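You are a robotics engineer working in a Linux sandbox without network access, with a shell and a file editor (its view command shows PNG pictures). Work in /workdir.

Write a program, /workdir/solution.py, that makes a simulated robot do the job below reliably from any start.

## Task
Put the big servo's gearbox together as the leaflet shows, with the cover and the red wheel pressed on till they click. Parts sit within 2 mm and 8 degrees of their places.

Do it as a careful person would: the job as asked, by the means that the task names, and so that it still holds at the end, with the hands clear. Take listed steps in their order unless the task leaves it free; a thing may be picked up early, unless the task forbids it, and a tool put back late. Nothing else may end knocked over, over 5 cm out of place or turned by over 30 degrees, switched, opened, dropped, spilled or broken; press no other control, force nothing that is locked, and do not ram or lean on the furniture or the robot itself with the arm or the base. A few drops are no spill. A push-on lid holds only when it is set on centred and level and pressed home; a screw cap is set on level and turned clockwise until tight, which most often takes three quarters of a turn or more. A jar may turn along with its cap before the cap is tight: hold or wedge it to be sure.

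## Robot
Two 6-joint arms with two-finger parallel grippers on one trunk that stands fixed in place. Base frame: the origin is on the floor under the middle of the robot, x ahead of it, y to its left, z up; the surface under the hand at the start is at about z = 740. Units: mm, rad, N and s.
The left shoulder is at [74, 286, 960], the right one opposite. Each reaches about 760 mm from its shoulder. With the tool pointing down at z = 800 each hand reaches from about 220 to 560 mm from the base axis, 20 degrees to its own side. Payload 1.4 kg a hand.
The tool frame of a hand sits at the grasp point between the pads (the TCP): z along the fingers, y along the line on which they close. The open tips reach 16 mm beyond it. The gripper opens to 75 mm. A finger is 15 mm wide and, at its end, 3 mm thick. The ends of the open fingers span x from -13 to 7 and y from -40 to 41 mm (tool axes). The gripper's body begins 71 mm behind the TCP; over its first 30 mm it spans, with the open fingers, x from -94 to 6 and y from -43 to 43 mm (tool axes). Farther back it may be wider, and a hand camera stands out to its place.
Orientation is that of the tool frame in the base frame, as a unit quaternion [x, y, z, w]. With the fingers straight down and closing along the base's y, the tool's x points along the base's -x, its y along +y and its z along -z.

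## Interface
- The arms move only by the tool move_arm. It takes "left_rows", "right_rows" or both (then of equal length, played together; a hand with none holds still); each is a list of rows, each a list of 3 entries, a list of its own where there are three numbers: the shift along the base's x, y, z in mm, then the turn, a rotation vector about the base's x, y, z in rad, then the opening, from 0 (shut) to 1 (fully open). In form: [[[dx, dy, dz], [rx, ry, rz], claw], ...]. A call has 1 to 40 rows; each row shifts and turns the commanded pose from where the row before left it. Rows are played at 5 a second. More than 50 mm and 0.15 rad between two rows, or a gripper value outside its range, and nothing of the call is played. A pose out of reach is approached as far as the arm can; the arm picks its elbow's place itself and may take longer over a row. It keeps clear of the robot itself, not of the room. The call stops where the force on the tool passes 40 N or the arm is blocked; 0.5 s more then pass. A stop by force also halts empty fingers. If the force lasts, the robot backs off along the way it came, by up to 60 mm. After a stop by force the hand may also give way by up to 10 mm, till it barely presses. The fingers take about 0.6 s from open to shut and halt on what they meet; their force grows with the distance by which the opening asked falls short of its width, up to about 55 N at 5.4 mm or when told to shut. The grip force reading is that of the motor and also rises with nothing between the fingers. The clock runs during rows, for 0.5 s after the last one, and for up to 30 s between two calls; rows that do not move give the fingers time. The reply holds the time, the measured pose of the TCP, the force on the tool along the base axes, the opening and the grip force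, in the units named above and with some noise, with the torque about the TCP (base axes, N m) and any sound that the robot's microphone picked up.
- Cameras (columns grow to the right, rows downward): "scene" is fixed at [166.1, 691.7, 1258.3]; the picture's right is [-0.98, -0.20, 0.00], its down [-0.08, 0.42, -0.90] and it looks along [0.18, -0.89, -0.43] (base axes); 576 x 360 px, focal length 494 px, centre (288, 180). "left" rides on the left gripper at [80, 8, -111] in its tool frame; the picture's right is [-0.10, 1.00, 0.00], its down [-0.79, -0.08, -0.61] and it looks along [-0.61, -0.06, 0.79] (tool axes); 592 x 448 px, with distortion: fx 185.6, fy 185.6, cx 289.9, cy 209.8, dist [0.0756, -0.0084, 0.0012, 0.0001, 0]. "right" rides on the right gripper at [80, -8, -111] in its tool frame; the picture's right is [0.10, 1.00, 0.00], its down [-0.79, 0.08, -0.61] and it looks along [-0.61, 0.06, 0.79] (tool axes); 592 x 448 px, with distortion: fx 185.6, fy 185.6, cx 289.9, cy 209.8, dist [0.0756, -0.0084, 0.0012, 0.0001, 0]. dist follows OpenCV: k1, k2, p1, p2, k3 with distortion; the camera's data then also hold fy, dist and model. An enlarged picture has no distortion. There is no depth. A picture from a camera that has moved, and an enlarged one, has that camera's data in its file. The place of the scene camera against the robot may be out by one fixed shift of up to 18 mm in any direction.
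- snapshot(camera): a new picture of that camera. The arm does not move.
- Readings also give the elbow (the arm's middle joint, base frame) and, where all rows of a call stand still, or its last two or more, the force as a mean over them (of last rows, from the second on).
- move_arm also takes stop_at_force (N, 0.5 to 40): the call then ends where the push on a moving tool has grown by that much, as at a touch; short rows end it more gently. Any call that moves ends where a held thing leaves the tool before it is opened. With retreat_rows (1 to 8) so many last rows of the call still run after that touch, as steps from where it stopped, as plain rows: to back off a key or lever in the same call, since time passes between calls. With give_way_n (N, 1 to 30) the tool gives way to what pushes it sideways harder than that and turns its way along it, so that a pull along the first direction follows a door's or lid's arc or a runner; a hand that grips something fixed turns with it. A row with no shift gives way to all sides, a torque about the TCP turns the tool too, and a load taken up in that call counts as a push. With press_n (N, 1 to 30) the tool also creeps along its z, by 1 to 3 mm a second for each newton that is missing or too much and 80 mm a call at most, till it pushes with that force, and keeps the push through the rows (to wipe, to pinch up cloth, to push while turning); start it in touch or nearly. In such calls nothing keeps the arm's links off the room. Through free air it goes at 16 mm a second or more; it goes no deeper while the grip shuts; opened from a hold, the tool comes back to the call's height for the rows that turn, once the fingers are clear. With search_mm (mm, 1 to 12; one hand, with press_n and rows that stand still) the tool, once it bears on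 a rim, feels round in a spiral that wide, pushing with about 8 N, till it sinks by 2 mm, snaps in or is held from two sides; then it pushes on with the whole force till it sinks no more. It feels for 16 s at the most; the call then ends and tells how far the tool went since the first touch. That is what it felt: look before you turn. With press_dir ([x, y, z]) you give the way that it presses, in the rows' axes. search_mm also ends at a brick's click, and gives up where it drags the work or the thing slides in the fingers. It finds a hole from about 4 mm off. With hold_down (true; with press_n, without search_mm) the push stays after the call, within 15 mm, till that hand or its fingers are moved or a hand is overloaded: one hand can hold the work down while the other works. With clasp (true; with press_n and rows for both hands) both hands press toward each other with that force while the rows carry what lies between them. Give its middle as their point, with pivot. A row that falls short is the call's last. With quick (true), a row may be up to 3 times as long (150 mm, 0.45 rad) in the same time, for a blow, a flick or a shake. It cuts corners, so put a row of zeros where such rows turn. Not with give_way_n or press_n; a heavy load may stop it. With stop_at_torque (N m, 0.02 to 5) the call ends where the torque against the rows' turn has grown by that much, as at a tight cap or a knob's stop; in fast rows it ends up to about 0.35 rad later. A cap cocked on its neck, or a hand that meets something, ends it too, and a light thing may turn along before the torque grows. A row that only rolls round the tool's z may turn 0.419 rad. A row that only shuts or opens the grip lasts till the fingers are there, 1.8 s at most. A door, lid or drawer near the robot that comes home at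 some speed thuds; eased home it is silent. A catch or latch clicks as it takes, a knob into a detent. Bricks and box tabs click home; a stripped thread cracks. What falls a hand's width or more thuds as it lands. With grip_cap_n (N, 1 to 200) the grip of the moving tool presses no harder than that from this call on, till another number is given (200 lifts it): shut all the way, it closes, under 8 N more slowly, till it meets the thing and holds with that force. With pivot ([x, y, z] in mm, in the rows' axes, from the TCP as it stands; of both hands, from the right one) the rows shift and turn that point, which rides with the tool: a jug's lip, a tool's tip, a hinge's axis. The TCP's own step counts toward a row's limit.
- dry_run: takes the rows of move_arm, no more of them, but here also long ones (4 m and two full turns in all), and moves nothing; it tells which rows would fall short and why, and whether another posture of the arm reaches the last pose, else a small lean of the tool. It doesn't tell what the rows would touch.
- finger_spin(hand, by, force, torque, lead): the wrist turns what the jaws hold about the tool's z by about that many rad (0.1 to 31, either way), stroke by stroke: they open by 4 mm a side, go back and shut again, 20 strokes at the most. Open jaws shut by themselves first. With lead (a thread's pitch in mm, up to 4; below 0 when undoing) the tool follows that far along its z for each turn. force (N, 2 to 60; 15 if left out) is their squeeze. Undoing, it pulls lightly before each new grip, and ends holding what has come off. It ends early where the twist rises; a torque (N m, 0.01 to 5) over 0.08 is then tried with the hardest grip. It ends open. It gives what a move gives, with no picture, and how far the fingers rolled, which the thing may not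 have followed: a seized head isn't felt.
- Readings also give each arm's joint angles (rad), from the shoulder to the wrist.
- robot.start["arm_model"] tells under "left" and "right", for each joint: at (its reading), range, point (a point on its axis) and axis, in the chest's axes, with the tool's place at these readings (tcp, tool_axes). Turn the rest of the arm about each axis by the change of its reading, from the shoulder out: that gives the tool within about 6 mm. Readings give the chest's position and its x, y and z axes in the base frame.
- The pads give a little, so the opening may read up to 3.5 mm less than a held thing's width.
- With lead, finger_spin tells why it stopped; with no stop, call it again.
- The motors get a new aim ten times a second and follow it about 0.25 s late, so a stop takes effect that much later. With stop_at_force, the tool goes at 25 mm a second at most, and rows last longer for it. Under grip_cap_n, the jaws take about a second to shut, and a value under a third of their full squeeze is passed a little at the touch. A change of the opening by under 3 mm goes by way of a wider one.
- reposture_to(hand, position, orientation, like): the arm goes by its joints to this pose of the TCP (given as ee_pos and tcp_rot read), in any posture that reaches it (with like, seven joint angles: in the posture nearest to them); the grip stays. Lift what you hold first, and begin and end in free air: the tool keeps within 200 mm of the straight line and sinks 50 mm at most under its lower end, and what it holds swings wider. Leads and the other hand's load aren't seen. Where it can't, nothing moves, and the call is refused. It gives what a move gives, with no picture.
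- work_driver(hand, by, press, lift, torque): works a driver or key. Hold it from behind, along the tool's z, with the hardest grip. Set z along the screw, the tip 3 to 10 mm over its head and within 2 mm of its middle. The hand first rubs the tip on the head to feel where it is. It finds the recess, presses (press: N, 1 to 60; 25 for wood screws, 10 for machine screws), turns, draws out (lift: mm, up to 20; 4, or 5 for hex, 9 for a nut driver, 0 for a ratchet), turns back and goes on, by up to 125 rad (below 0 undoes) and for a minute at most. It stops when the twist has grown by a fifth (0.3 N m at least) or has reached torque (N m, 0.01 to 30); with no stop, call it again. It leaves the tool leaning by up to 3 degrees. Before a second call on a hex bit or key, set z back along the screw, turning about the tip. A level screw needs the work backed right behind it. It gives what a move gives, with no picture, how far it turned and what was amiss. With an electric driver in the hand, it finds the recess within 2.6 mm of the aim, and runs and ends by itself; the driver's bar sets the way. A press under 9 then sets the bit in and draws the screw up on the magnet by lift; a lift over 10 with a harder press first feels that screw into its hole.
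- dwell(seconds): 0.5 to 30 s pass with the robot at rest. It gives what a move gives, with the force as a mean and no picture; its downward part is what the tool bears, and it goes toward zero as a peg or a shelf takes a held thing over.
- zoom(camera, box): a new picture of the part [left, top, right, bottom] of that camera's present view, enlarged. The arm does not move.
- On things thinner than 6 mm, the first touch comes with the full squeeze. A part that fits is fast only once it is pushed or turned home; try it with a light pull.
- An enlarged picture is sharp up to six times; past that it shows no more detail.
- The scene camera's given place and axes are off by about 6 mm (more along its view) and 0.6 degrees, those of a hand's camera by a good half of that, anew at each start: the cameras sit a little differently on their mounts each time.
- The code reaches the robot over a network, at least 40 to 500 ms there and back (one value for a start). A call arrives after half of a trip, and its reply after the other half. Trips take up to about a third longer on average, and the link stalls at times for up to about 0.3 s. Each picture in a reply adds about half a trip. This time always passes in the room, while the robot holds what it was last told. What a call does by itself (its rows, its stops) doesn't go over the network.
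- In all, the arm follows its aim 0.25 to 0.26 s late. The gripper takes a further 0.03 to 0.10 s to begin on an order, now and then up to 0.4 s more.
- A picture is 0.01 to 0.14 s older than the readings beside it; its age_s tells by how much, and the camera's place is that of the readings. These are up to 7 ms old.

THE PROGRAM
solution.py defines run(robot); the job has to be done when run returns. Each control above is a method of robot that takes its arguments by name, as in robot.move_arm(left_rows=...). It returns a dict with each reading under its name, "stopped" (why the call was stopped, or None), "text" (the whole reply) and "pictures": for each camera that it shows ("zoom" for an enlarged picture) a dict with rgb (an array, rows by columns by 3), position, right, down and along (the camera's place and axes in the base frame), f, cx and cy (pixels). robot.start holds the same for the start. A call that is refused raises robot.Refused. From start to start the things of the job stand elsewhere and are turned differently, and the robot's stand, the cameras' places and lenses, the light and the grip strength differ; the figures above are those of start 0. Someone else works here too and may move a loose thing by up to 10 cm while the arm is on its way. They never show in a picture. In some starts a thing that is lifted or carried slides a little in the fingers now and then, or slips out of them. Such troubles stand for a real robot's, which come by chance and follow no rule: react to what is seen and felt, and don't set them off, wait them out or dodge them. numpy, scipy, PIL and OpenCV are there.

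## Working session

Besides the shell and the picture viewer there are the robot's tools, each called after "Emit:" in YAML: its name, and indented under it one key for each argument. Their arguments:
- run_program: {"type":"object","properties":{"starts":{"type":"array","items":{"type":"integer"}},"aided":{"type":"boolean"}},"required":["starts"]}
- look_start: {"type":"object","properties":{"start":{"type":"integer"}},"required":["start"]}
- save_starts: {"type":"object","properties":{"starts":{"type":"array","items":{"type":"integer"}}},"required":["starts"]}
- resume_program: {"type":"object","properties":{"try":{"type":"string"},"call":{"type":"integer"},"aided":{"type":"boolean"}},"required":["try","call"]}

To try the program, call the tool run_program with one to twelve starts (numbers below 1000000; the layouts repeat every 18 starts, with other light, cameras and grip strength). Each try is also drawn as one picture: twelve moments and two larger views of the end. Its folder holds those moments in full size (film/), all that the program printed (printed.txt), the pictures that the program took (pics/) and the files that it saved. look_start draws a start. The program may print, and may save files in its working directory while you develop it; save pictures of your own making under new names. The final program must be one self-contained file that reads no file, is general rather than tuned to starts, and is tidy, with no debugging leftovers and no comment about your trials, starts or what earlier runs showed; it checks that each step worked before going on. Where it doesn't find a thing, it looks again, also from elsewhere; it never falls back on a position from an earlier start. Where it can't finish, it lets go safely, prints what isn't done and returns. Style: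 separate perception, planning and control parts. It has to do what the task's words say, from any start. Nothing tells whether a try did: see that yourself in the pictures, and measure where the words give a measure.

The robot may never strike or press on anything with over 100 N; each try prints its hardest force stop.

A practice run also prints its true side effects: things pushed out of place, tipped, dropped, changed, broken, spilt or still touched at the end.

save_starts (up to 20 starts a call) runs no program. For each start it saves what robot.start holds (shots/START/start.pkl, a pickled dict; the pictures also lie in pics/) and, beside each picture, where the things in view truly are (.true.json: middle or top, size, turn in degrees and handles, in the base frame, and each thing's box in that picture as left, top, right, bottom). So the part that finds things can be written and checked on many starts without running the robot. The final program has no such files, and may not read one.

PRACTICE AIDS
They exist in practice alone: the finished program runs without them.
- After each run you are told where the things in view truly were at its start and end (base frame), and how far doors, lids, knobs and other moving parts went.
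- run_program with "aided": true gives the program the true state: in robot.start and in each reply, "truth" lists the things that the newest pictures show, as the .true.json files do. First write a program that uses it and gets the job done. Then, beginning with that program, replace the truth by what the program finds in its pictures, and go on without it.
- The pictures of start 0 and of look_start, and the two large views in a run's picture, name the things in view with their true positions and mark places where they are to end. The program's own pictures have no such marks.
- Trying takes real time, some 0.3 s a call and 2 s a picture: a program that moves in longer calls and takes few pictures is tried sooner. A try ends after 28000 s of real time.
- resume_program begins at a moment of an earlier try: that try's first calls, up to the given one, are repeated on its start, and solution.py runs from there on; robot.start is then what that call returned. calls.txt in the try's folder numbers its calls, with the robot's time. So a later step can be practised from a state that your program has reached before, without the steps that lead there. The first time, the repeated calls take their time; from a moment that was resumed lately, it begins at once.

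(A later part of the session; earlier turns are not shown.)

```bash
cd /workdir; d=$(ls -d runs/* | tail -1); echo $d; head -c 7000 $d/printed.txt
```

```text
runs/014_start0
air #40 off [ 1.5  -1.21  9.87] hidden [-0.78  0.1   0.26] tilt [-0.74  0.55] u [ 0.51  5.38 -0.97  3.54 -1.51 -0.35] F 0.01 held [  5.43  -0.17 -23.34  -0.8    0.53]
air #42 off [ 2.06 -0.78  7.5 ] hidden [ 0.34 -0.64  0.93] tilt [-0.76  0.65] u [ 4.75 34.44 -2.81 -8.16  0.13 -0.1 ] F 0.2 held [  5.51  -0.17 -23.46  -0.84   0.58]
air #44 off [ 2.34 -0.48  2.74] hidden [-0.05 -0.05  0.11] tilt [-0.69  0.84] u [ 5.73 34.47  0.77 -1.35  0.44  0.34] F 1.3 held [  5.56  -0.16 -23.56  -0.83   0.6 ]
air #46 off [ 2.15 -0.17  2.51] hidden [ 0.82 -0.08 -0.43] tilt [-0.57  0.89] u [ 6.09 37.63 -1.62 15.16  0.62  0.  ] F 0.5 held [  5.52  -0.14 -23.52  -0.74   0.63]
air #48 off [1.66 0.04 2.23] hidden [-0.08  0.07  0.31] tilt [-0.44  0.97] u [ 2.74 37.39  0.55 19.9  -1.1   0.23] F 1.1 held [  5.54  -0.14 -23.51  -0.66   0.63]
air #50 off [-1.91  0.24  2.5 ] hidden [ 0.06  0.12 -0.77] tilt [-0.28  1.75] u [ 2.73 18.06  2.01  8.15  0.3  -0.59] F -0.2 held [  5.59  -0.15 -23.58  -0.77   0.6 ]
air #52 off [-1.88  0.37  2.5 ] hidden [-0.88  0.25  0.39] tilt [-0.31  1.74] u [  2.71  18.07  -1.07 -12.8   -0.71  -0.5 ] F 0.1 held [  5.57  -0.16 -23.58  -0.79   0.56]
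land #55 off [3.25 0.41 1.46] hidden [0.07 1.84 0.43] tilt [-0.68  0.63] u [-4.38 37.04 -7.85 -9.4  -1.01  0.43] F 1.2 held [  5.55  -0.15 -23.54  -0.75   0.58]
land #57 off [3.24 0.41 0.06] hidden [0.81 0.21 0.13] tilt [-0.52  0.69] u [-4.8  42.25  0.99 14.41  0.61  0.37] F 2.6 held [  5.51  -0.12 -23.47  -0.59   0.6 ]
land #59 off [3.09 0.33 0.12] hidden [ 0.74 -0.15  0.09] tilt [-0.47  0.75] u [-5.87 48.55  0.38 21.73 -0.32 -0.87] F 3.2 held [  5.45  -0.14 -23.4   -0.59   0.63]
land #61 off [ 2.57  0.28 -0.04] hidden [0.46 0.17 0.08] tilt [-0.38  0.92] u [-5.8  51.54 -1.87 28.11  0.42  0.25] F 2.9 held [  5.55  -0.13 -23.57  -0.57   0.68]
land #63 off [ 2.28  0.19 -0.07] hidden [-0.06 -0.26  0.01] tilt [-0.38  0.99] u [-3.92 50.51  0.66 28.71  0.24  0.46] F 4.9 held [  5.57  -0.12 -23.61  -0.59   0.66]
land #65 off [ 2.1   0.16 -0.03] hidden [-0.17  0.04 -0.21] tilt [-0.31  1.1 ] u [-3.33 49.77  2.9  27.34  0.39  0.48] F 3.5 held [  5.55  -0.13 -23.56  -0.57   0.74]
land #67 off [1.88 0.12 0.08] hidden [0.13 0.12 0.08] tilt [-0.31  1.15] u [-2.95 50.74 -0.1  29.4   0.02  0.17] F 3.3 held [  5.48  -0.12 -23.45  -0.59   0.71]
land #69 off [1.77 0.11 0.02] hidden [-0.06 -0.02 -0.04] tilt [-0.19  1.06] u [-2.91 50.53  0.88 29.02  0.05 -0.1 ] F 3.4 held [  5.53  -0.11 -23.51  -0.45   0.63]
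air #74 off [ 1.3  -0.12 10.8 ] hidden [-1.96 -0.79 -0.83] tilt [-0.41  0.26] u [ -0.57   6.71 -10.28   5.62  -1.45  -2.21] F -0.4 held [  5.56  -0.08 -23.54  -0.29   0.59]
air #76 off [ 4.29 -0.14  9.77] hidden [0.04 0.14 0.83] tilt [-0.8  -0.38] u [-0.1  38.73 -0.82 -2.62  0.25  0.11] F 1.6 held [  5.47  -0.09 -23.39  -0.41   0.5 ]
air #78 off [ 1.55 -0.11  1.26] hidden [ 0.88 -0.03 -0.25] tilt [-0.35  0.78] u [-0.1  35.8  -1.01 14.01  0.29 -0.01] F 1.0 held [  5.58  -0.08 -23.59  -0.4    0.61]
air #80 off [-1.4  -0.13  1.54] hidden [ 0.05  0.02 -0.46] tilt [-0.09  1.56] u [ 0.07 19.   -0.69  8.49  0.3   0.57] F -0.3 held [  5.57  -0.08 -23.57  -0.44   0.73]
air #82 off [-0.76 -0.13  1.45] hidden [-0.81 -0.26  0.13] tilt [-0.19  1.32] u [-0.91 18.05 -0.71 -8.14 -0.89 -0.97] F 0.5 held [  5.45  -0.11 -23.39  -0.44   0.64]
land #84 off [ 3.57 -0.12  0.51] hidden [-0.02 -0.05  0.38] tilt [-0.43  0.39] u [-0.93 30.83  0.77 -2.35  0.17  0.01] F 0.4 held [  5.5   -0.09 -23.48  -0.33   0.68]
land #86 off [ 3.34 -0.09  0.03] hidden [ 1.13 -0.12 -0.15] tilt [-0.43  0.51] u [-1.44 38.58 -1.61 14.9  -0.34  0.53] F 3.0 held [  5.52  -0.08 -23.5   -0.36   0.68]
land #88 off [ 1.95 -0.12  0.07] hidden [-0.1   0.6   0.39] tilt [-0.22  0.64] u [ 0.31 42.25  3.41 18.53  0.64  0.2 ] F 1.9 held [  5.52  -0.09 -23.48  -0.23   0.58]
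land #90 off [ 1.81 -0.11  0.12] hidden [ 0.37 -0.32  0.13] tilt [-0.21  0.79] u [-0.54 48.19  0.35 23.24 -0.27  0.05] F 3.0 held [  5.45  -0.07 -23.39  -0.26   0.68]
land #92 off [ 1.74 -0.12  0.11] hidden [ 0.58  0.23 -0.44] tilt [-0.22  0.9 ] u [ 0.2  51.36  0.87 25.28  0.65  0.14] F 4.5 held [  5.48  -0.1  -23.45  -0.33   0.68]
land #94 off [ 1.73 -0.05 -0.04] hidden [-0.12 -0.21 -0.01] tilt [-0.14  0.94] u [-0.33 50.54  0.7  29.67  0.04 -0.24] F 3.2 held [  5.58  -0.07 -23.56  -0.25   0.69]
land #96 off [ 1.63 -0.03 -0.07] hidden [-0.13 -0.41 -0.11] tilt [-0.14  0.88] u [-1.28 50.88  0.6  29.66  0.06 -0.22] F 5.3 held [  5.56  -0.05 -23.57  -0.25   0.64]
land #98 off [ 1.5 -0.   0. ] hidden [0.03 0.11 0.03] tilt [-0.12  0.99] u [-1.12 50.99 -0.2  29.98  0.02  0.16] F 5.0 held [  5.53  -0.06 -23.5   -0.26   0.7 ]
air #103 off [ 1.68 -0.03  9.85] hidden [-1.5  0.8 -0.7] tilt [-0.21  0.27] u [-0.07  5.03 -8.56  4.3  -0.83  0.91] F -1.1 held [  5.51  -0.05 -23.47  -0.14   0.61]
air #105 off [ 3.09 -0.03  9.14] hidden [-0.31 -0.59  1.17] tilt [-0.35  0.  ] u [-1.54 37.04 -1.03 -5.39 -0.29 -0.61] F 0.4 held [  5.54  -0.05 -23.5   -0.16   0.57]
air #107 off [ 0.57 -0.04  2.51] hidden [ 0.57 -0.04 -0.34] tilt [-0.03  0.91] u [-1.69 36.49 -0.43 10.51  0.04  0.22] F 0.1 held [  5.52  -0.08 -23.47  -0.2    0.6 ]
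land #109 off [-0.99 -0.1  -5.71] hidden [-0.44  0.62 -0.17] tilt [0.27 1.85] u [ 0.17 27.78  1.18 -9.68  0.52 -0.12] F -0.2 held [  5.54  -0.07 -23.52  -0.23   0.7 ]
sink #111 off [ -0.62  -0.12 -10.16] hidden [-0.12 -0.18  0.26] tilt [0.28 1.93] u [ -0.22  30.34  -0.32 -13.56  -0.02   0.06] F 0.6 held [  5.56  -0.07 -23.52  -0.23   0.66]
sink #113 off [ -0.63  -0.15 -10.45] hidden [-0.05  0.05  0.03] tilt [0.32 1.97] u [ -0.02  33.86   0.33 -17.91   0.01  -0.01] F 0.8 held [  5.55  -0.07 -23.52  -0.21   0.69]
sink #115 off [ -0.63  -0.16 -10.56] hidden [0.18 0.13 0.06] tilt [0.35 1.96] u [  0.3   38.03  -1.43 -21.22  -0.     0.33] F 2.2 held [  5.52  -0.06 -23.49  -0.19   0.68]
open #116 t 227 [375.98 -28.19 816.7 ] e [  0.48 -32.99   1.07  26.55  -8.95   0.4 ] F [0.03 0.19 0.2 ] w 23.7 0.0
seated [  8.62   0.24  52.12   0.14   0.19 -57.77]
seated [  8.66   0.22  52.5    0.14   0.16 -57.76]
seated [  8.7    0.18  52.54   0.11   0.15 -57.76]
checkpoint 121
```

```bash
cd /workdir && ls && wc -l src/* exp/* tools/* && cat src/a_geometry.py src/b_tracker.py
```

```text
exp
pics
runs
shots
solution.py
src
start0
tools
view
  139 src/a_geometry.py
  207 src/b_tracker.py
   79 src/c_models.py
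  133 src/d_kinematics.py
   81 src/e_eyes.py
  112 src/f_arm.py
   43 exp/base.py
   18 exp/e1.py
   43 exp/e2.py
   10 tools/an1.py
   27 tools/ba_finger.py
   36 tools/ba_parts.py
   54 tools/ba_servo.py
    8 tools/build.sh
   22 tools/cal5.py
   54 tools/debug.py
   66 tools/dev.py
   32 tools/fitkin.py
   10 tools/grid.py
   19 tools/jlib.py
   28 tools/kin.py
   40 tools/lab_parts.py
   57 tools/lib0.py
   15 tools/mont.py
    4 tools/ov.py
    7 tools/show.py
   10 tools/stiff.py
   67 tools/trk.py
    8 tools/truths.py
 1429 total
import cv2
import numpy as np
from scipy.spatial import ConvexHull
from scipy.spatial.transform import Rotation


# ======================================================================================
# Geometry: poses are 4 x 4 matrices, lengths are mm, angles are rad
# ======================================================================================

def rot_matrix(vector):
    return cv2.Rodrigues(np.asarray(vector, float).reshape(3, 1))[0]


def rot_vector(matrix):
    return Rotation.from_matrix(matrix).as_rotvec()


def pose(position=(0, 0, 0), rotation=None):
    result = np.eye(4)
    result[:3, 3] = position
    if rotation is not None:
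        result[:3, :3] = rotation
    return result


def upright(position, yaw=0.0):
    return pose(position, rot_matrix([0, 0, yaw]))


def inverse(t):
    return pose(-t[:3, :3].T @ t[:3, 3], t[:3, :3].T)


def apply(t, points):
    return np.asarray(points, float) @ t[:3, :3].T + t[:3, 3]


def nudged(t, step):
    """The pose shifted by step[:3] and turned by step[3:], both in its own axes."""
    return t @ pose(step[:3], rot_matrix(step[3:]))


def offset(a, b):
    """The step that nudges pose a into pose b."""
    d = inverse(a) @ b
    return np.r_[d[:3, 3], rot_vector(d[:3, :3])]


def yaw_of(t):
    return np.arctan2(t[1, 0], t[0, 0])


def tilt_of(t):
    return np.arccos(np.clip(t[2, 2], -1, 1))


def wrap(angle, period=2 * np.pi):
    return (angle + period / 2) % period - period / 2


def unit(v):
    return v / np.maximum(np.linalg.norm(v, axis=-1, keepdims=True), 1e-9)


class Solid:
    """A convex body of one material, with the planes and edges of its hull."""

    def __init__(self, material, points):
        self.material = material
        self.points = np.asarray(points, float)
        hull = ConvexHull(self.points)
        self.planes = np.unique(hull.equations.round(6), axis=0)
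        ends, faces = [], []
        for i, (triangle, neighbours) in enumerate(zip(hull.simplices, hull.neighbors)):
            for k, j in enumerate(neighbours):
                if j > i and hull.equations[i, :3] @ hull.equations[j, :3] < 0.99999:
                    ends.append(np.delete(triangle, k))
                    faces.append(hull.equations[[i, j]])
        self.ends = np.array(ends)
        self.faces = np.array(faces)

    def outline(self, eye, spacing):
        """Points on the silhouette seen from eye, and the outward direction at each."""
        facing = self.faces[:, :, :3] @ eye + self.faces[:, :, 3] > 0
        rim = facing[:, 0] != facing[:, 1]
        a, b = self.points[self.ends[rim, 0]], self.points[self.ends[rim, 1]]
        outward = unit(np.cross(b - a, a - eye))
        outward *= np.sign(np.sum(outward * self.faces[rim, :, :3].sum(1), 1))[:, None]
        length = np.linalg.norm(b - a, axis=1)
        end = np.cumsum(length)
        along = np.arange(spacing / 2, end[-1] if len(end) else 0, spacing)
        k = np.searchsorted(end, along)
        share = (end[k] - along) / length[k]
        return b[k] + (a[k] - b[k]) * share[:, None], outward[k]

    def hit(self, eye, rays):
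        """How far along each ray from eye the body is entered (inf where it is missed)."""
        rate = rays @ self.planes[:, :3].T
        gap = self.planes[:, :3] @ eye + self.planes[:, 3]
        reach = -gap / np.where(np.abs(rate) < 1e-12, 1e-12, rate)
        enter = np.where(rate < 0, reach, 0).max(1)
        leave = np.where(rate >= 0, reach, np.inf).min(1)
        return np.where(enter < leave, enter, np.inf)


class Cog(Solid):
    """A toothed disc. Its outline is the edge of its top face, tooth by tooth."""

    def __init__(self, material, teeth, root, tip, bottom, top, foot=0.62, crown=0.34):
        super().__init__(material, ring([(tip - 0.2, bottom), (tip - 0.2, top)], 24))
        angle = (np.arange(teeth)[:, None] + np.array([-foot, -crown, crown, foot]) / 2).ravel() * 2 * np.pi / teeth
        radius = np.tile([root, tip, tip, root], teeth)
        self.rim = np.c_[radius * np.cos(angle), radius * np.sin(angle), np.full(len(angle), top)]

    def outline(self, eye, spacing):
        following = np.roll(self.rim, -1, 0)
        return (self.rim + following) / 2, unit(np.cross(following - self.rim, [0, 0, 1]))


def ring(profile, sides, x=0.0, y=0.0):
    angle = np.arange(sides) * 2 * np.pi / sides
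    grow = 2 / (1 + np.cos(np.pi / sides))
    return [(x + grow * r * np.cos(a), y + grow * r * np.sin(a), z) for r, z in profile for a in angle]


def block(material, half_x, half_y, bottom, top, chamfer=0.0, x=0.0, foot_chamfer=0.0):
    """An upright box with chamfered top and side edges."""
    c, f = chamfer, foot_chamfer
    corner = [(half_x - c, half_y - c, top), (half_x, half_y - c, top - c), (half_x - c, half_y, top - c),
              (half_x, half_y - c, bottom + f), (half_x - c, half_y, bottom + f)]
    if f:
        corner.append((half_x - c, half_y - c, bottom))
    return Solid(material, [(x + sx * a, sy * b, z) for a, b, z in corner for sx in (1, -1) for sy in (1, -1)])


def lathe(material, profile, x=0.0, y=0.0, sides=20):
    """An upright round body from (radius, height) pairs."""
    return Solid(material, ring(profile, sides, x, y))


# ======================================================================================
# Perception: fitting the outline of a model to an enlarged picture
# ======================================================================================

CHANNELS = {"light": (1 / 3, 1 / 3, 1 / 3), "blue": (-1, 0, 1), "brass": (0.6, 0.4, -1), "red": (1, -0.5, -0.5)}
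LIGHTER = {("screw", "plate"), ("ring", "cover"), ("nylon", "bench"), ("nylon", "plate"), ("nylon", "case")}
DARKER = {("plate", "bench"), ("cover", "bench"), ("cover", "deck"), ("cover", "nylon"), ("finger", "bench"),
          ("pin", "deck"), ("hole", "ring"), ("bore", "nylon")}
CHANNEL_NAMES = list(CHANNELS)


def contrast(inside, outside):
    """The channel and the sign of the step between two materials, or None if it is unreliable."""
    if outside == "finger":
        return None
    if (inside, outside) == ("hole", "red"):
        return CHANNEL_NAMES.index("red"), -1
    for colour in ("blue", "red", "brass"):
        if (inside == colour) != (outside == colour):
            return CHANNEL_NAMES.index(colour), 1 if inside == colour else -1
    if (inside, outside) in LIGHTER:
        return 0, 1
    return (0, -1) if (inside, outside) in DARKER else None


class Picture:
    """A picture with its lens. camera is the pose that the robot reports for it."""

    def __init__(self, data):
        self.rgb = np.asarray(data["rgb"], np.float32)
        self.size = np.array(self.rgb.shape[1::-1])
        self.focal = float(data["f"])
        self.centre = np.array([data["cx"], data["cy"]]) - 0.5
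        self.distortion = np.array(data.get("dist", np.zeros(5)), float)
        axes = np.array([data["right"], data["down"], data["along"]]).T
        self.camera = pose(data["position"], Rotation.from_matrix(axes).as_matrix())
        self._planes = {}

    def project(self, points):
        """The pixels of points that are given in the camera's axes."""
        flat = points[..., :2] / np.maximum(points[..., 2:], 1e-3)
        if self.distortion.any():
            r2 = np.minimum(np.sum(flat ** 2, -1, keepdims=True), 5.0)
            flat = flat * (1 + self.distortion[0] * r2 + self.distortion[1] * r2 ** 2)
        return flat * self.focal + self.centre

    def plane(self, channel, blur=0.8):
        if (channel, blur) not in self._planes:
            mixed = self.rgb @ np.array(CHANNELS[CHANNEL_NAMES[channel]], np.float32)
            self._planes[channel, blur] = cv2.GaussianBlur(mixed, (0, 0), blur)
        return self._planes[channel, blur]

    def slope(self, channel, blur, border):
        """The direction of the channel's gradient, fading where it is weak, with a border of zeros."""
        if (channel, blur, border) not in self._planes:
            plane = self.plane(channel, blur)
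            slope = np.array([cv2.Sobel(plane, -1, 1, 0), cv2.Sobel(plane, -1, 0, 1)]) / 8
            slope /= np.sqrt(np.sum(slope ** 2, 0) + (7 / blur) ** 2)
            self._planes[channel, blur, border] = np.pad(slope, ((0, 0), (border, border), (border, border)))
        return self._planes[channel, blur, border]

    def sample(self, channel, pixels, blur=0.8):
        pixels = np.asarray(pixels, np.float32)
        return cv2.remap(self.plane(channel, blur), pixels[..., 0], pixels[..., 1], cv2.INTER_CUBIC,
                         borderMode=cv2.BORDER_REPLICATE)


class Edges:
    """The outline points of a model that a picture should show, with the contrast due at each."""

    def __init__(self, picture, solids, place, others=(), spacing=1.5):
        self.picture = picture
        eye = inverse(place)[:3, 3]
        outlines = [solid.outline(eye, spacing) for solid in solids]
        points, outward = (np.vstack(part) for part in zip(*outlines))
        owner = np.repeat(np.arange(len(solids)), [len(p) for p, _ in outlines])
        bodies = [(solid, place) for solid in solids] + list(others)
        materials = [solid.material for solid, _ in bodies] + ["bench"]
        shifts = np.array([-0.1, -0.6, 0.1, 0.6, 1.6])
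        rays = apply(place, (points + shifts[:, None, None] * outward).reshape(-1, 3))
        depth = [solid.hit(inverse(t)[:3, 3], rays @ t[:3, :3]) for solid, t in bodies]
        depth = np.array(depth + [np.full(len(rays), 1e6)]).reshape(len(materials), len(shifts), -1)
        toothed = np.array([isinstance(solid, Cog) for solid in solids])[owner]
        depth[owner[toothed], :, toothed] = np.array([0.999, 0.999, np.inf, np.inf, np.inf])
        first = depth.argmin(0)
        near_finger = (np.array(materials)[first] == "finger") & (np.array(materials)[owner] != "finger")
        rule = np.zeros((len(points), 2), int)
        for k in np.flatnonzero((first[0] == owner) & ~near_finger.any(0)):
            inside, deeper, outside, farther = (materials[i] for i in first[:4, k])
            if toothed[k]:
                rule[k] = (0, 1) if first[1, k] == owner[k] and inside == "nylon" else (0, 0)
                rule[k] = (CHANNEL_NAMES.index("brass"), 1) if first[1, k] == owner[k] and inside == "brass" else rule[k]
            elif inside == deeper and contrast(inside, outside) == contrast(inside, farther):
                rule[k] = contrast(inside, outside) or (0, 0)
        pixels = picture.project(apply(place, points))
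        keep = (rule[:, 1] != 0) & (pixels > 4).all(1) & (pixels < picture.size - 5).all(1)
        self.points, self.outward, self.owner, self.toothed = points[keep], outward[keep], owner[keep], toothed[keep]
        self.channel, self.sign = rule[keep].T

    def __len__(self):
        return len(self.points)

    def seen(self, place):
        """The pixels of the points and the outward normals there."""
        pixels = self.picture.project(apply(place, self.points))
        return pixels, unit(self.picture.project(apply(place, self.points + 0.01 * self.outward)) - pixels)

    def search(self, place, reach, blur=0.8):
        """The strongest fitting step across each point: its pixel, the normal and its strength."""
        pixels, normals = self.seen(place)
        steps = np.arange(-reach - 1, reach + 1.01, 0.5)
        line = pixels[:, None] + normals[:, None] * steps[:, None]
        profile = np.zeros(line.shape[:2], np.float32)
        for channel in np.unique(self.channel):
            profile[self.channel == channel] = self.picture.sample(channel, line[self.channel == channel], blur)
        slope, steps = (profile[:, :-2] - profile[:, 2:]) * self.sign[:, None], steps[1:-1]
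        row = np.arange(len(self))
        k = (slope * (1 - 0.4 * (steps / reach) ** 2))[:, 1:-1].argmax(1) + 1
        for _ in range(2):
            k = np.clip(k + (slope[row, k + 1] > slope[row, k]) - (slope[row, k - 1] > slope[row, k]), 1, len(steps) - 2)
        before, peak, after = slope[row, k - 1], slope[row, k], slope[row, k + 1]
        at = steps[k] + 0.5 * np.clip(0.5 * (before - after) / np.minimum(before - 2 * peak + after, -1e-6), -1, 1)
        return pixels + normals * at[:, None], normals, np.where((peak >= before) & (peak >= after), peak, 0)

    def jacobian(self, place, normals):
        """How far each point moves along its normal for a nudge of the model."""
        q = apply(place, self.points)
        pull = np.c_[normals, -np.sum(normals * q[:, :2], 1) / q[:, 2]] * self.picture.focal / q[:, 2:]
        pull = pull @ place[:3, :3]
        return np.c_[pull, np.cross(self.points, pull)]

    def best_shift(self, place, reach, blur):
        """The model moved across the view to where its outline fits best, and the score there."""
        if len(self) < 12:
            return place, -1.0
        pixels, normals = self.seen(place)
        pixels = np.clip(pixels, 0, self.picture.size - 1)
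        span = 2 * reach + 1
        score = np.zeros((span, span), np.float32)
        for channel in np.unique(self.channel):
            slope = self.picture.slope(channel, blur, reach)
            mine = self.channel == channel
            for (u, v), (a, b) in zip(pixels[mine].round().astype(int), normals[mine] * self.sign[mine, None]):
                score -= a * slope[0, v:v + span, u:u + span] + b * slope[1, v:v + span, u:u + span]
        v, u = np.unravel_index(score.argmax(), score.shape)
        scale = apply(place, self.points)[:, 2].mean() / self.picture.focal
        return pose([(u - reach) * scale, (v - reach) * scale, 0]) @ place, score.max() / len(self)


class Fit:
    """A model's pose in the camera's axes, the share of its outline found there and its weight matrix."""

    def __init__(self, place, share=0.0, weight=None, count=0):
        self.place, self.share, self.count = place, share, count
        self.weight = np.zeros((6, 6)) if weight is None else weight


def refine(picture, solids, place, others, spread, reaches, anchor=None, blur=0.8, spacing=1.5):
    """Moves a model onto the nearest edges, held to the anchor pose by the given standard deviations."""
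    anchor = place if anchor is None else anchor
    prior = np.diag(1 / np.square(spread))
    fit = Fit(place)
    for reach in reaches:
        edges = Edges(picture, solids, place, others, spacing)
        if len(edges) < 12:
            return Fit(place)
        target, normals, strength = edges.search(place, reach, blur)
        found = strength > 1.6 / blur
        for round_ in range(4):
            miss = np.sum((target - picture.project(apply(place, edges.points))) * normals, 1)
            jacobian = edges.jacobian(place, normals)
            scale = max(reach / (2 + 1.5 * round_), 0.6)
            weighted = jacobian.T * found / (1 + (miss / scale) ** 2) ** 2 / (2 * scale) ** 2
            step = np.linalg.solve(weighted @ jacobian + prior, weighted @ miss + prior @ offset(place, anchor))
            place = nudged(place, step)
        fit = Fit(place, np.mean(found & (np.abs(miss) < 1.2)), weighted @ jacobian, len(edges))
    return fit


def match(picture, model, guesses, others, spread, slack, enough=0.85):
    """The best fit of a model near any of the guessed poses, which may be off by slack mm across the view."""
    scale = picture.focal / guesses[0][2, 3]
    reach = int(min(slack * scale + 2, 200))
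    blur = max(model.grain * scale, 0.8)
    near = [int(np.ceil(share * blur + 1)) for share in (2.5, 1.8, 1.0)] + [2]
    far = [3 * near[0], 2 * near[0]] + near

    def shifted(place):
        return Edges(picture, model.solids, place, others, model.spacing).best_shift(place, reach, blur)

    def starts():
        first = shifted(guesses[0])
        if first[1] > 0.45:
            yield first[0], near
        trials = [shifted(nudged(guess, [0, 0, 0, 0, 0, turn])) for guess in guesses for turn in model.turns]
        trials.sort(key=lambda trial: -trial[1])
        yield from [(trials[0][0], near), (trials[0][0], far)] + [(place, near) for place, _ in trials[1:4]]

    best = Fit(guesses[0])
    for place, reaches in starts():
        fit = refine(picture, model.solids, place, others, spread, reaches, spacing=model.spacing)
        best = fit if fit.share > best.share else best
        if best.share > enough:
            break
    return best
```

```bash
cd /workdir && cat src/c_models.py src/d_kinematics.py
```

```text
# ======================================================================================
# Perception: the shapes of the servo, its parts and the fingers
# ======================================================================================

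BENCH = 740.0
DECK = 51.2
MIDDLE_PIN, OUTPUT_PIN = 9.0, -10.1


class Model:
    """Solids in a frame whose origin is the middle of the underside.

    grain is the size of the finest detail that the search has to tell apart, and turns are the
    trial angles that cover one period of the teeth or holes.
    """

    def __init__(self, name, solids, grain, turns=(0.0,), spacing=1.0):
        self.name, self.solids, self.grain, self.turns, self.spacing = name, solids, grain, turns, spacing
        points = np.vstack([solid.points for solid in solids])
        self.height = points[:, 2].max()
        self.radius = np.linalg.norm(points[:, :2], axis=1).max()

    def at(self, place):
        return [(solid, place) for solid in self.solids]


def around(period, count):
    return tuple(wrap(np.arange(count) * period / count, period))


def servo_solids():
    solids = [block("plate", 56.05, 32, 0, 7.1, 1), block("case", 35, 19, 7.1, 23.7, 0.76),
              block("blue", 35, 18.96, 23.72, 44.93, 0.76), block("deck", 31.88, 15.72, 44.93, DECK, 1.57),
              lathe("brass", [(3.13, DECK), (3.13, 54.8)], 25.15),
              lathe("pin", [(2.44, DECK), (2.44, 59.0), (1.2, 61.0)], OUTPUT_PIN),
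              lathe("pin", [(1.74, DECK), (1.74, 60.1), (1.0, 61.8)], MIDDLE_PIN)]
    solids += [block("case", 3.5, 14.3, 7.1, 25.3, 1, x) for x in (-38.5, 38.5)]
    return solids + [lathe("screw", [(3.06, 7.1), (3.06, 7.4)], x, y, 12) for x in (-48.2, 48.2) for y in (-24.1, 24.1)]


def nylon_solids():
    return [Cog("nylon", 52, 12.40, 13.42, 0, 3.6), lathe("nylon", [(5.45, 3.6), (5.45, 12.0)]),
            lathe("bore", [(2.0, 12.0), (2.0, 12.1)])]


def brass_solids():
    return [Cog("brass", 50, 13.46, 14.45, 5.0, 10.5, 0.55, 0.4), lathe("brass", [(4.43, 0), (4.43, 20.8)]),
            lathe("pin", [(3.48, 20.8), (3.48, 25.2), (2.1, 27.4)])]


def cover_solids():
    return [block("cover", 35, 18.9, 0, 22.15, 1.16), lathe("ring", [(7.9, 22.1), (7.9, 22.6)], OUTPUT_PIN, sides=32),
            lathe("hole", [(5.05, 22.6), (5.05, 22.65)], OUTPUT_PIN, sides=32)]


def wheel_solids():
    holes = [(0, 0, 1.5)] + [(11 * np.cos(a), 11 * np.sin(a), 1.3) for a in np.arange(12) * np.pi / 6]
    return ([lathe("red", [(15, 6.9), (15, 11)], sides=48), lathe("red", [(7.35, 0), (7.35, 6.9)])]
            + [lathe("hole", [(r, 11), (r, 11.1)], x, y, 8) for x, y, r in holes])


SERVO = Model("servo", servo_solids(), 0.6, spacing=1.5)
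NYLON = Model("nylon gear", nylon_solids(), 0.16, around(2 * np.pi / 52, 3))
BRASS = Model("output gear", brass_solids(), 0.16, around(2 * np.pi / 50, 3))
COVER = Model("cover", cover_solids(), 0.6)
WHEEL = Model("red wheel", wheel_solids(), 0.35, around(np.pi / 6, 6))

FINGERTIP, PAD_MIDDLE = 16.0, -2.0
FINGER_SECTIONS = [  # z, front x, back x, then y beyond half the opening: inner and outer front, outer and inner back
    (FINGERTIP, 4.46, -8.33, -0.1, 2.8, 2.8, 0.0), (-11.28, 4.69, -32.23, 0.44, 7.52, 3.17, 0.87),
    (-46.29, 4.46, -59.66, 2.3, 22.28, 16.62, 2.6), (-62.0, 6.5, -90.0, 3.1, 23.9, 23.9, 5.2)]


def fingers(width):
    """Both fingers in the tool frame."""
    rims = [[(x, width / 2 + y, z) for x, y in zip((front, front, back, back), ys)] for z, front, back, *ys in FINGER_SECTIONS]
    return Model("fingers", [Solid("finger", np.array(a + b) * [1, side, 1]) for side in (1, -1) for a, b in zip(rims, rims[1:])], 0.6)


# ======================================================================================
# Perception: where the hands and their cameras truly are
# ======================================================================================

SIDES = ("left", "right")
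JOINTS = [0, 1, 3, 4, 5, 6]


class Chain:
    """The six joints of one arm."""

    def __init__(self, start, side):
        model = start["arm_model"][side]
        chest = pose(start["chest position"], Rotation.from_matrix(np.array(start["chest axes"], float).T).as_matrix())
        self.home = np.array(model["at"])[JOINTS]
        self.range = np.array(model["range"])[JOINTS]
        self.points = apply(chest, np.array(model["point"])[JOINTS])
        self.axes = unit(np.array(model["axis"])[JOINTS] @ chest[:3, :3].T)
        self.tool = chest @ pose(model["tcp"], Rotation.from_matrix(np.array(model["tool_axes"]).T).as_matrix())

    def links(self, joints):
        """The tool's pose, and a point on each joint's axis with that axis."""
        frame, points, axes = np.eye(4), [], []
        for point, axis, turn in zip(self.points, self.axes, joints - self.home):
            points.append(apply(frame, point))
            axes.append(frame[:3, :3] @ axis)
            rotation = rot_matrix(axis * turn)
            frame = frame @ pose(point - rotation @ point, rotation)
        return frame @ self.tool, np.array(points), np.array(axes)

    def forward(self, joints):
        return self.links(joints)[0]

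    def jacobian(self, joints, point=None):
        """The tool's pose, and the shift of a point on it with its turn, in base axes, per rad of each joint."""
        tool, points, axes = self.links(joints)
        point = tool[:3, 3] if point is None else point
        return tool, np.vstack([np.cross(axes, point - points).T, axes.T])

    def solve(self, target, joints):
        """The joint angles for a tool pose, found from the given ones, or None if it is out of reach."""
        joints = np.array(joints, float)
        scale = np.array([1, 1, 1, 200, 200, 200])
        for _ in range(30):
            tool, jacobian = self.jacobian(joints)
            miss = np.r_[target[:3, 3] - tool[:3, 3], rot_vector(target[:3, :3] @ tool[:3, :3].T)] * scale
            if np.abs(miss).max() < 0.01:
                return joints
            jacobian *= scale[:, None]
            step = np.linalg.solve(jacobian.T @ jacobian + np.eye(6), jacobian.T @ miss)
            joints += step * min(1, 0.4 / np.abs(step).max())
        return None

    def blend(self, reading, joints):
        """The joint angles that agree best with a reading of the tool's pose and the coarser one of the joints."""
        tool, jacobian = self.jacobian(joints)
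        trust = 1 / np.array([0.1] * 3 + [0.001] * 3)
        miss = np.r_[reading[:3, 3] - tool[:3, 3], rot_vector(reading[:3, :3] @ tool[:3, :3].T)] * trust
        jacobian *= trust[:, None]
        return joints + np.linalg.solve(jacobian.T @ jacobian + np.eye(6) / 0.001 ** 2, jacobian.T @ miss)

    def margin(self, joints):
        """How far the joints are from their nearest stop."""
        return min((joints - self.range[:, 0]).min(), (self.range[:, 1] - joints).min())


def tool_reading(reply, side):
    return pose(reply[side + "_ee_pos"], Rotation.from_quat(reply[side + "_tcp_rot"]).as_matrix())


class Calibration:
    """Estimates each joint's zero error, each camera's mount and the servo's place from all sightings."""

    SPREAD = np.r_[[0.05] * 6, [3.0] * 3, [0.007] * 3]
    ARM_NOISE = np.diag(np.square([0.7, 0.7, 0.7, 0.004, 0.004, 0.004]))
    FINGER_NOISE = np.diag(np.square([0.2, 0.2, 0.2, 0.003, 0.003, 0.003]))

    def __init__(self, start):
        self.chains = {side: Chain(start, side) for side in SIDES}
        self.given_mounts = {side: inverse(tool_reading(start, side)) @ Picture(start["pictures"][side]).camera for side in SIDES}
        self.errors = {side: np.zeros(12) for side in SIDES}
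        self.servo = None
        self.sightings = []

    def zeros(self, side):
        return self.errors[side][:6]

    def mount(self, side):
        return nudged(self.given_mounts[side], self.errors[side][6:])

    def tool(self, side, joints):
        return self.chains[side].forward(joints + self.zeros(side))

    def camera(self, side, joints):
        return self.tool(side, joints) @ self.mount(side)

    def add(self, side, joints, fit, of_servo):
        """Takes in a sighting of the servo or of the hand's own fingers."""
        noise = np.linalg.inv(fit.weight + np.diag([1e-2] * 3 + [1e2] * 3)) + (self.ARM_NOISE if of_servo else self.FINGER_NOISE)
        self.sightings.append((side, joints, fit.place, np.linalg.inv(noise), of_servo))
        if of_servo and self.servo is None:
            seen = self.camera(side, joints) @ fit.place
            self.servo = upright([seen[0, 3], seen[1, 3], BENCH], yaw_of(seen))
        for _ in range(3):
            self._improve()

    def _improve(self):
        values = np.r_[self.errors["left"], self.errors["right"], 0, 0, 0 if self.servo is None else self.servo[2, 3] - BENCH, 0]
        normal = np.diag(1 / np.square(np.r_[self.SPREAD, self.SPREAD, 100, 100, 1.0, 1]))
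        pull = -normal @ values
        for side, joints, place, weight, of_servo in self.sightings:
            first = 12 * SIDES.index(side)
            jacobian = np.zeros((6, 28))
            turn = place[:3, :3].T
            jacobian[:3, first + 6:first + 12] = turn @ np.c_[np.eye(3), np.cross(np.eye(3), place[:3, 3]).T]
            jacobian[3:, first + 9:first + 12] = turn
            if of_servo:
                seen = self.camera(side, joints) @ place
                arm = self.chains[side].jacobian(joints + self.zeros(side), seen[:3, 3])[1]
                jacobian[:, first:first + 6] = np.vstack([seen[:3, :3].T @ arm[:3], seen[:3, :3].T @ arm[3:]])
                jacobian[[0, 1, 2, 5], [24, 25, 26, 27]] = -1
                miss = offset(seen, self.servo)
            else:
                miss = offset(self.mount(side) @ place, np.eye(4))
            weight = weight / (1 + miss @ weight @ miss / 40)
            normal += jacobian.T @ weight @ jacobian
            pull += jacobian.T @ weight @ miss
        step = np.linalg.solve(normal, pull)
        self.errors = {"left": self.errors["left"] + step[:12], "right": self.errors["right"] + step[12:24]}
        if self.servo is not None:
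            self.servo = nudged(self.servo, np.r_[step[24:27], 0, 0, step[27]])
```

```bash
cd /workdir && cat src/e_eyes.py src/f_arm.py
```

```text
# ======================================================================================
# Perception: looking at things with the hand cameras
# ======================================================================================

class View:
    """One enlarged picture, with the arm's state at that moment."""

    def __init__(self, picture, side, joints, width, calibration):
        self.picture, self.side, self.joints, self.calibration = picture, side, joints, calibration
        self.fingers = fingers(width)

    @property
    def camera(self):
        return self.calibration.camera(self.side, self.joints)

    @property
    def tool(self):
        return self.calibration.tool(self.side, self.joints)

    def fit(self, model, guesses, others, spread, slack, enough=0.85):
        """Matches a model near any of the guessed poses. others are (model, pose) pairs that may hide it."""
        into_camera = inverse(self.camera)
        hiding = self.fingers.at(into_camera @ self.tool)
        for other, place in others:
            hiding += other.at(into_camera @ place)
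        return match(self.picture, model, [into_camera @ guess for guess in guesses], hiding, spread, slack, enough)

    def along_sight(self, place, depths):
        """The pose moved toward or away from the camera by each of depths."""
        ray = unit(place[:3, 3] - self.camera[:3, 3])
        return [pose(ray * depth) @ place for depth in depths]


class Eyes:
    def __init__(self, robot, calibration):
        self.robot, self.calibration = robot, calibration
        self.lenses = {side: Picture(robot.start["pictures"][side]) for side in SIDES}

    def _view(self, arm, data):
        picture = Picture(data)
        joints = arm.chain.solve(picture.camera @ inverse(self.calibration.given_mounts[arm.side]), arm.joints)
        arm.joints = arm.joints if joints is None else joints
        return View(picture, arm.side, arm.joints, arm.width, self.calibration)

    def wide(self, arm):
        return self._view(arm, self.robot.snapshot(camera=arm.side)["pictures"][arm.side])

    def close(self, arm, points, border=8.0):
        """An enlarged picture that holds the given points with a border of that many mm."""
        lens = self.lenses[arm.side]
        points = apply(inverse(arm.camera), np.atleast_2d(points))
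        pixels = lens.project(points)
        extent = np.ptp(pixels, axis=0) + 2 * border * lens.focal / max(points[:, 2].mean(), 50)
        half = lens.size / 2 * np.clip((extent / lens.size).max(), 1 / 6, 0.8)
        centre = np.clip((pixels.min(0) + pixels.max(0)) / 2 + 0.5, half, lens.size - half)
        box = np.r_[centre - half, centre + half].tolist()
        return self._view(arm, self.robot.zoom(camera=arm.side, box=box)["pictures"]["zoom"])

    def learn_mount(self, arm):
        """Finds the camera's true place on the hand from the look of the open fingers."""
        corners = [[x, side * (arm.width / 2 + y), z] for side in (1, -1) for x, y, z in ((0, 3, FINGERTIP), (5, 10, -25))]
        view = self.close(arm, apply(arm.tool, corners))
        fit = match(view.picture, view.fingers, [inverse(self.calibration.mount(arm.side))], (), Calibration.SPREAD[[6, 7, 8, 9, 10, 11]], 12)
        if fit.share > 0.6:
            self.calibration.add(arm.side, view.joints, fit, False)
        return fit.share > 0.6

    def learn_servo(self, view, guesses, others=(), slack=6.0):
        """The servo's pose as this view shows it, or None. A good sighting also improves the calibration."""
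        fit = view.fit(SERVO, guesses, others, (10, 10, 10, 0.06, 0.06, 0.1), slack)
        if fit.share < 0.65 or fit.count < 60:
            return None
        self.calibration.add(view.side, view.joints, fit, True)
        return view.camera @ fit.place


def corners_of(model, place):
    points = np.vstack([solid.points for solid in model.solids])
    return apply(place, points[::2])


# ======================================================================================
# Control: one arm with its gripper
# ======================================================================================

FULL_OPENING = 75.0
DOWN = np.diag([-1.0, 1.0, -1.0])


def hand_pose(position, yaw, pitch=0.0):
    """Fingers down, with the wrist on the side that yaw points to. pitch swings the tips toward the camera."""
    return pose(position, rot_matrix([0, 0, yaw]) @ rot_matrix([0, pitch, 0]) @ DOWN)


class Unreachable(Exception):
    pass


class Arm:
    """Moves an arm in the calibrated frame. aim holds the joint angles that were last commanded."""

    FRICTION = np.array([0.005, 0.025, 0.022, 0.013, 0.012, 0.012])
    SHAKE = np.array([1, 1, -1, 1, 1, 1])

    def __init__(self, robot, side, calibration):
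        self.robot, self.side, self.calibration = robot, side, calibration
        self.chain = calibration.chains[side]
        self.aim = self.chain.home.copy()
        self.bias = np.zeros(6)
        self.opening = FULL_OPENING
        self.note(robot.start)

    def note(self, reply):
        rough = np.array(reply[self.side + "_joint angles"])[JOINTS]
        self.joints = self.chain.blend(tool_reading(reply, self.side), rough)
        self.width = reply[self.side + "_grip_width"]
        self.force = np.array(reply.get(self.side + "_mean force", reply[self.side + "_wrist_force"]), float)
        self.reply = reply

    @property
    def tool(self):
        return self.calibration.tool(self.side, self.joints)

    @property
    def camera(self):
        return self.calibration.camera(self.side, self.joints)

    def joints_for(self, target, near=None):
        """The joint readings at which the tool is at target, or None."""
        zeros = self.calibration.zeros(self.side)
        if near is None:
            near = self.natural(target)
        joints = self.chain.solve(target, near + zeros)
        return None if joints is None or self.chain.margin(joints - zeros) < 0.04 else joints - zeros

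    def natural(self, target):
        """Elbow-up joint angles that face target, with the wrist turned to its yaw."""
        reach = target[:3, 3] - self.chain.points[0]
        home = self.chain.tool[:3, 3] - self.chain.points[0]
        swing = wrap(np.arctan2(reach[1], reach[0]) - np.arctan2(home[1], home[0]))
        roll = yaw_of(target) - yaw_of(self.chain.tool) - swing
        joints = np.array([self.chain.home[0] + swing * np.sign(self.chain.axes[0, 2]), 0.7, 1.4, 1.0, np.pi / 2, 0])
        joints[5] = wrap(self.chain.home[5] + roll * np.sign(self.chain.axes[5, 2]))
        return joints

    def play(self, path, opening=None, **options):
        """Commands the joint angles of path, one row each."""
        self.opening = self.opening if opening is None else float(np.clip(opening, 0, FULL_OPENING))
        for first in range(0, len(path), 40):
            poses = [self.chain.forward(joints) for joints in [self.aim] + list(path[first:first + 40])]
            rows = [[(b[:3, 3] - a[:3, 3]).tolist(), rot_vector(b[:3, :3] @ a[:3, :3].T).tolist(), self.opening / FULL_OPENING]
                    for a, b in zip(poses, poses[1:])]
            self.note(self.robot.move_arm(**{self.side + "_rows": rows}, **options))
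            self.aim = np.array(path[first + len(rows) - 1])
            if self.reply["stopped"]:
                break
        return self.reply

    def path_to(self, goal, step=30.0):
        """Joint angles that take the tool along a straight line to the goal's pose, easing in and out."""
        start, end = self.chain.forward(self.aim), self.chain.forward(goal)
        shift = end[:3, 3] - start[:3, 3]
        sweep = np.abs(goal - self.aim)
        count = int(np.ceil(1.6 * max(np.linalg.norm(shift) / step, (sweep[0] + sweep[5]) / 0.13,
                                      np.linalg.norm(offset(start, end)[3:]) / 0.13, 0.1)))
        path = []
        for share in (1 - np.cos(np.pi * np.arange(1, count + 1) / count)) / 2:
            near = self.aim + share * (goal - self.aim)
            joints = self.chain.solve(pose(start[:3, 3] + share * shift, self.chain.forward(near)[:3, :3]), near)
            path.append(near if joints is None or self.chain.margin(joints) < 0.02 else joints)
        return path

    def goal_for(self, target):
        goal = self.joints_for(target)
        if goal is None:
            raise Unreachable(f"the {self.side} arm cannot reach {target[:3, 3].round()}")
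        return goal

    def go(self, target, opening=None, step=30.0, rest=1):
        path = self.path_to(self.goal_for(target) - self.bias, step)
        return self.play(path + path[-1:] * rest, opening)

    def settle(self, target, opening=None, step=30.0):
        """Goes to target and ends with a fading shake, which leaves each joint in the middle of its friction."""
        aim = self.goal_for(target) - self.bias
        shake = [aim + self.FRICTION * self.SHAKE * sign * size for size in (1.5, 1.2, 0.9, 0.6) for sign in (1, 1, -1, -1)]
        self.play(self.path_to(aim, step) + shake + [aim] * 2, opening)
        self.bias += 0.5 * (self.joints - self.aim - self.bias)

    def grip(self, opening, rows=5, **options):
        return self.play([self.aim] * rows, opening, **options)
```

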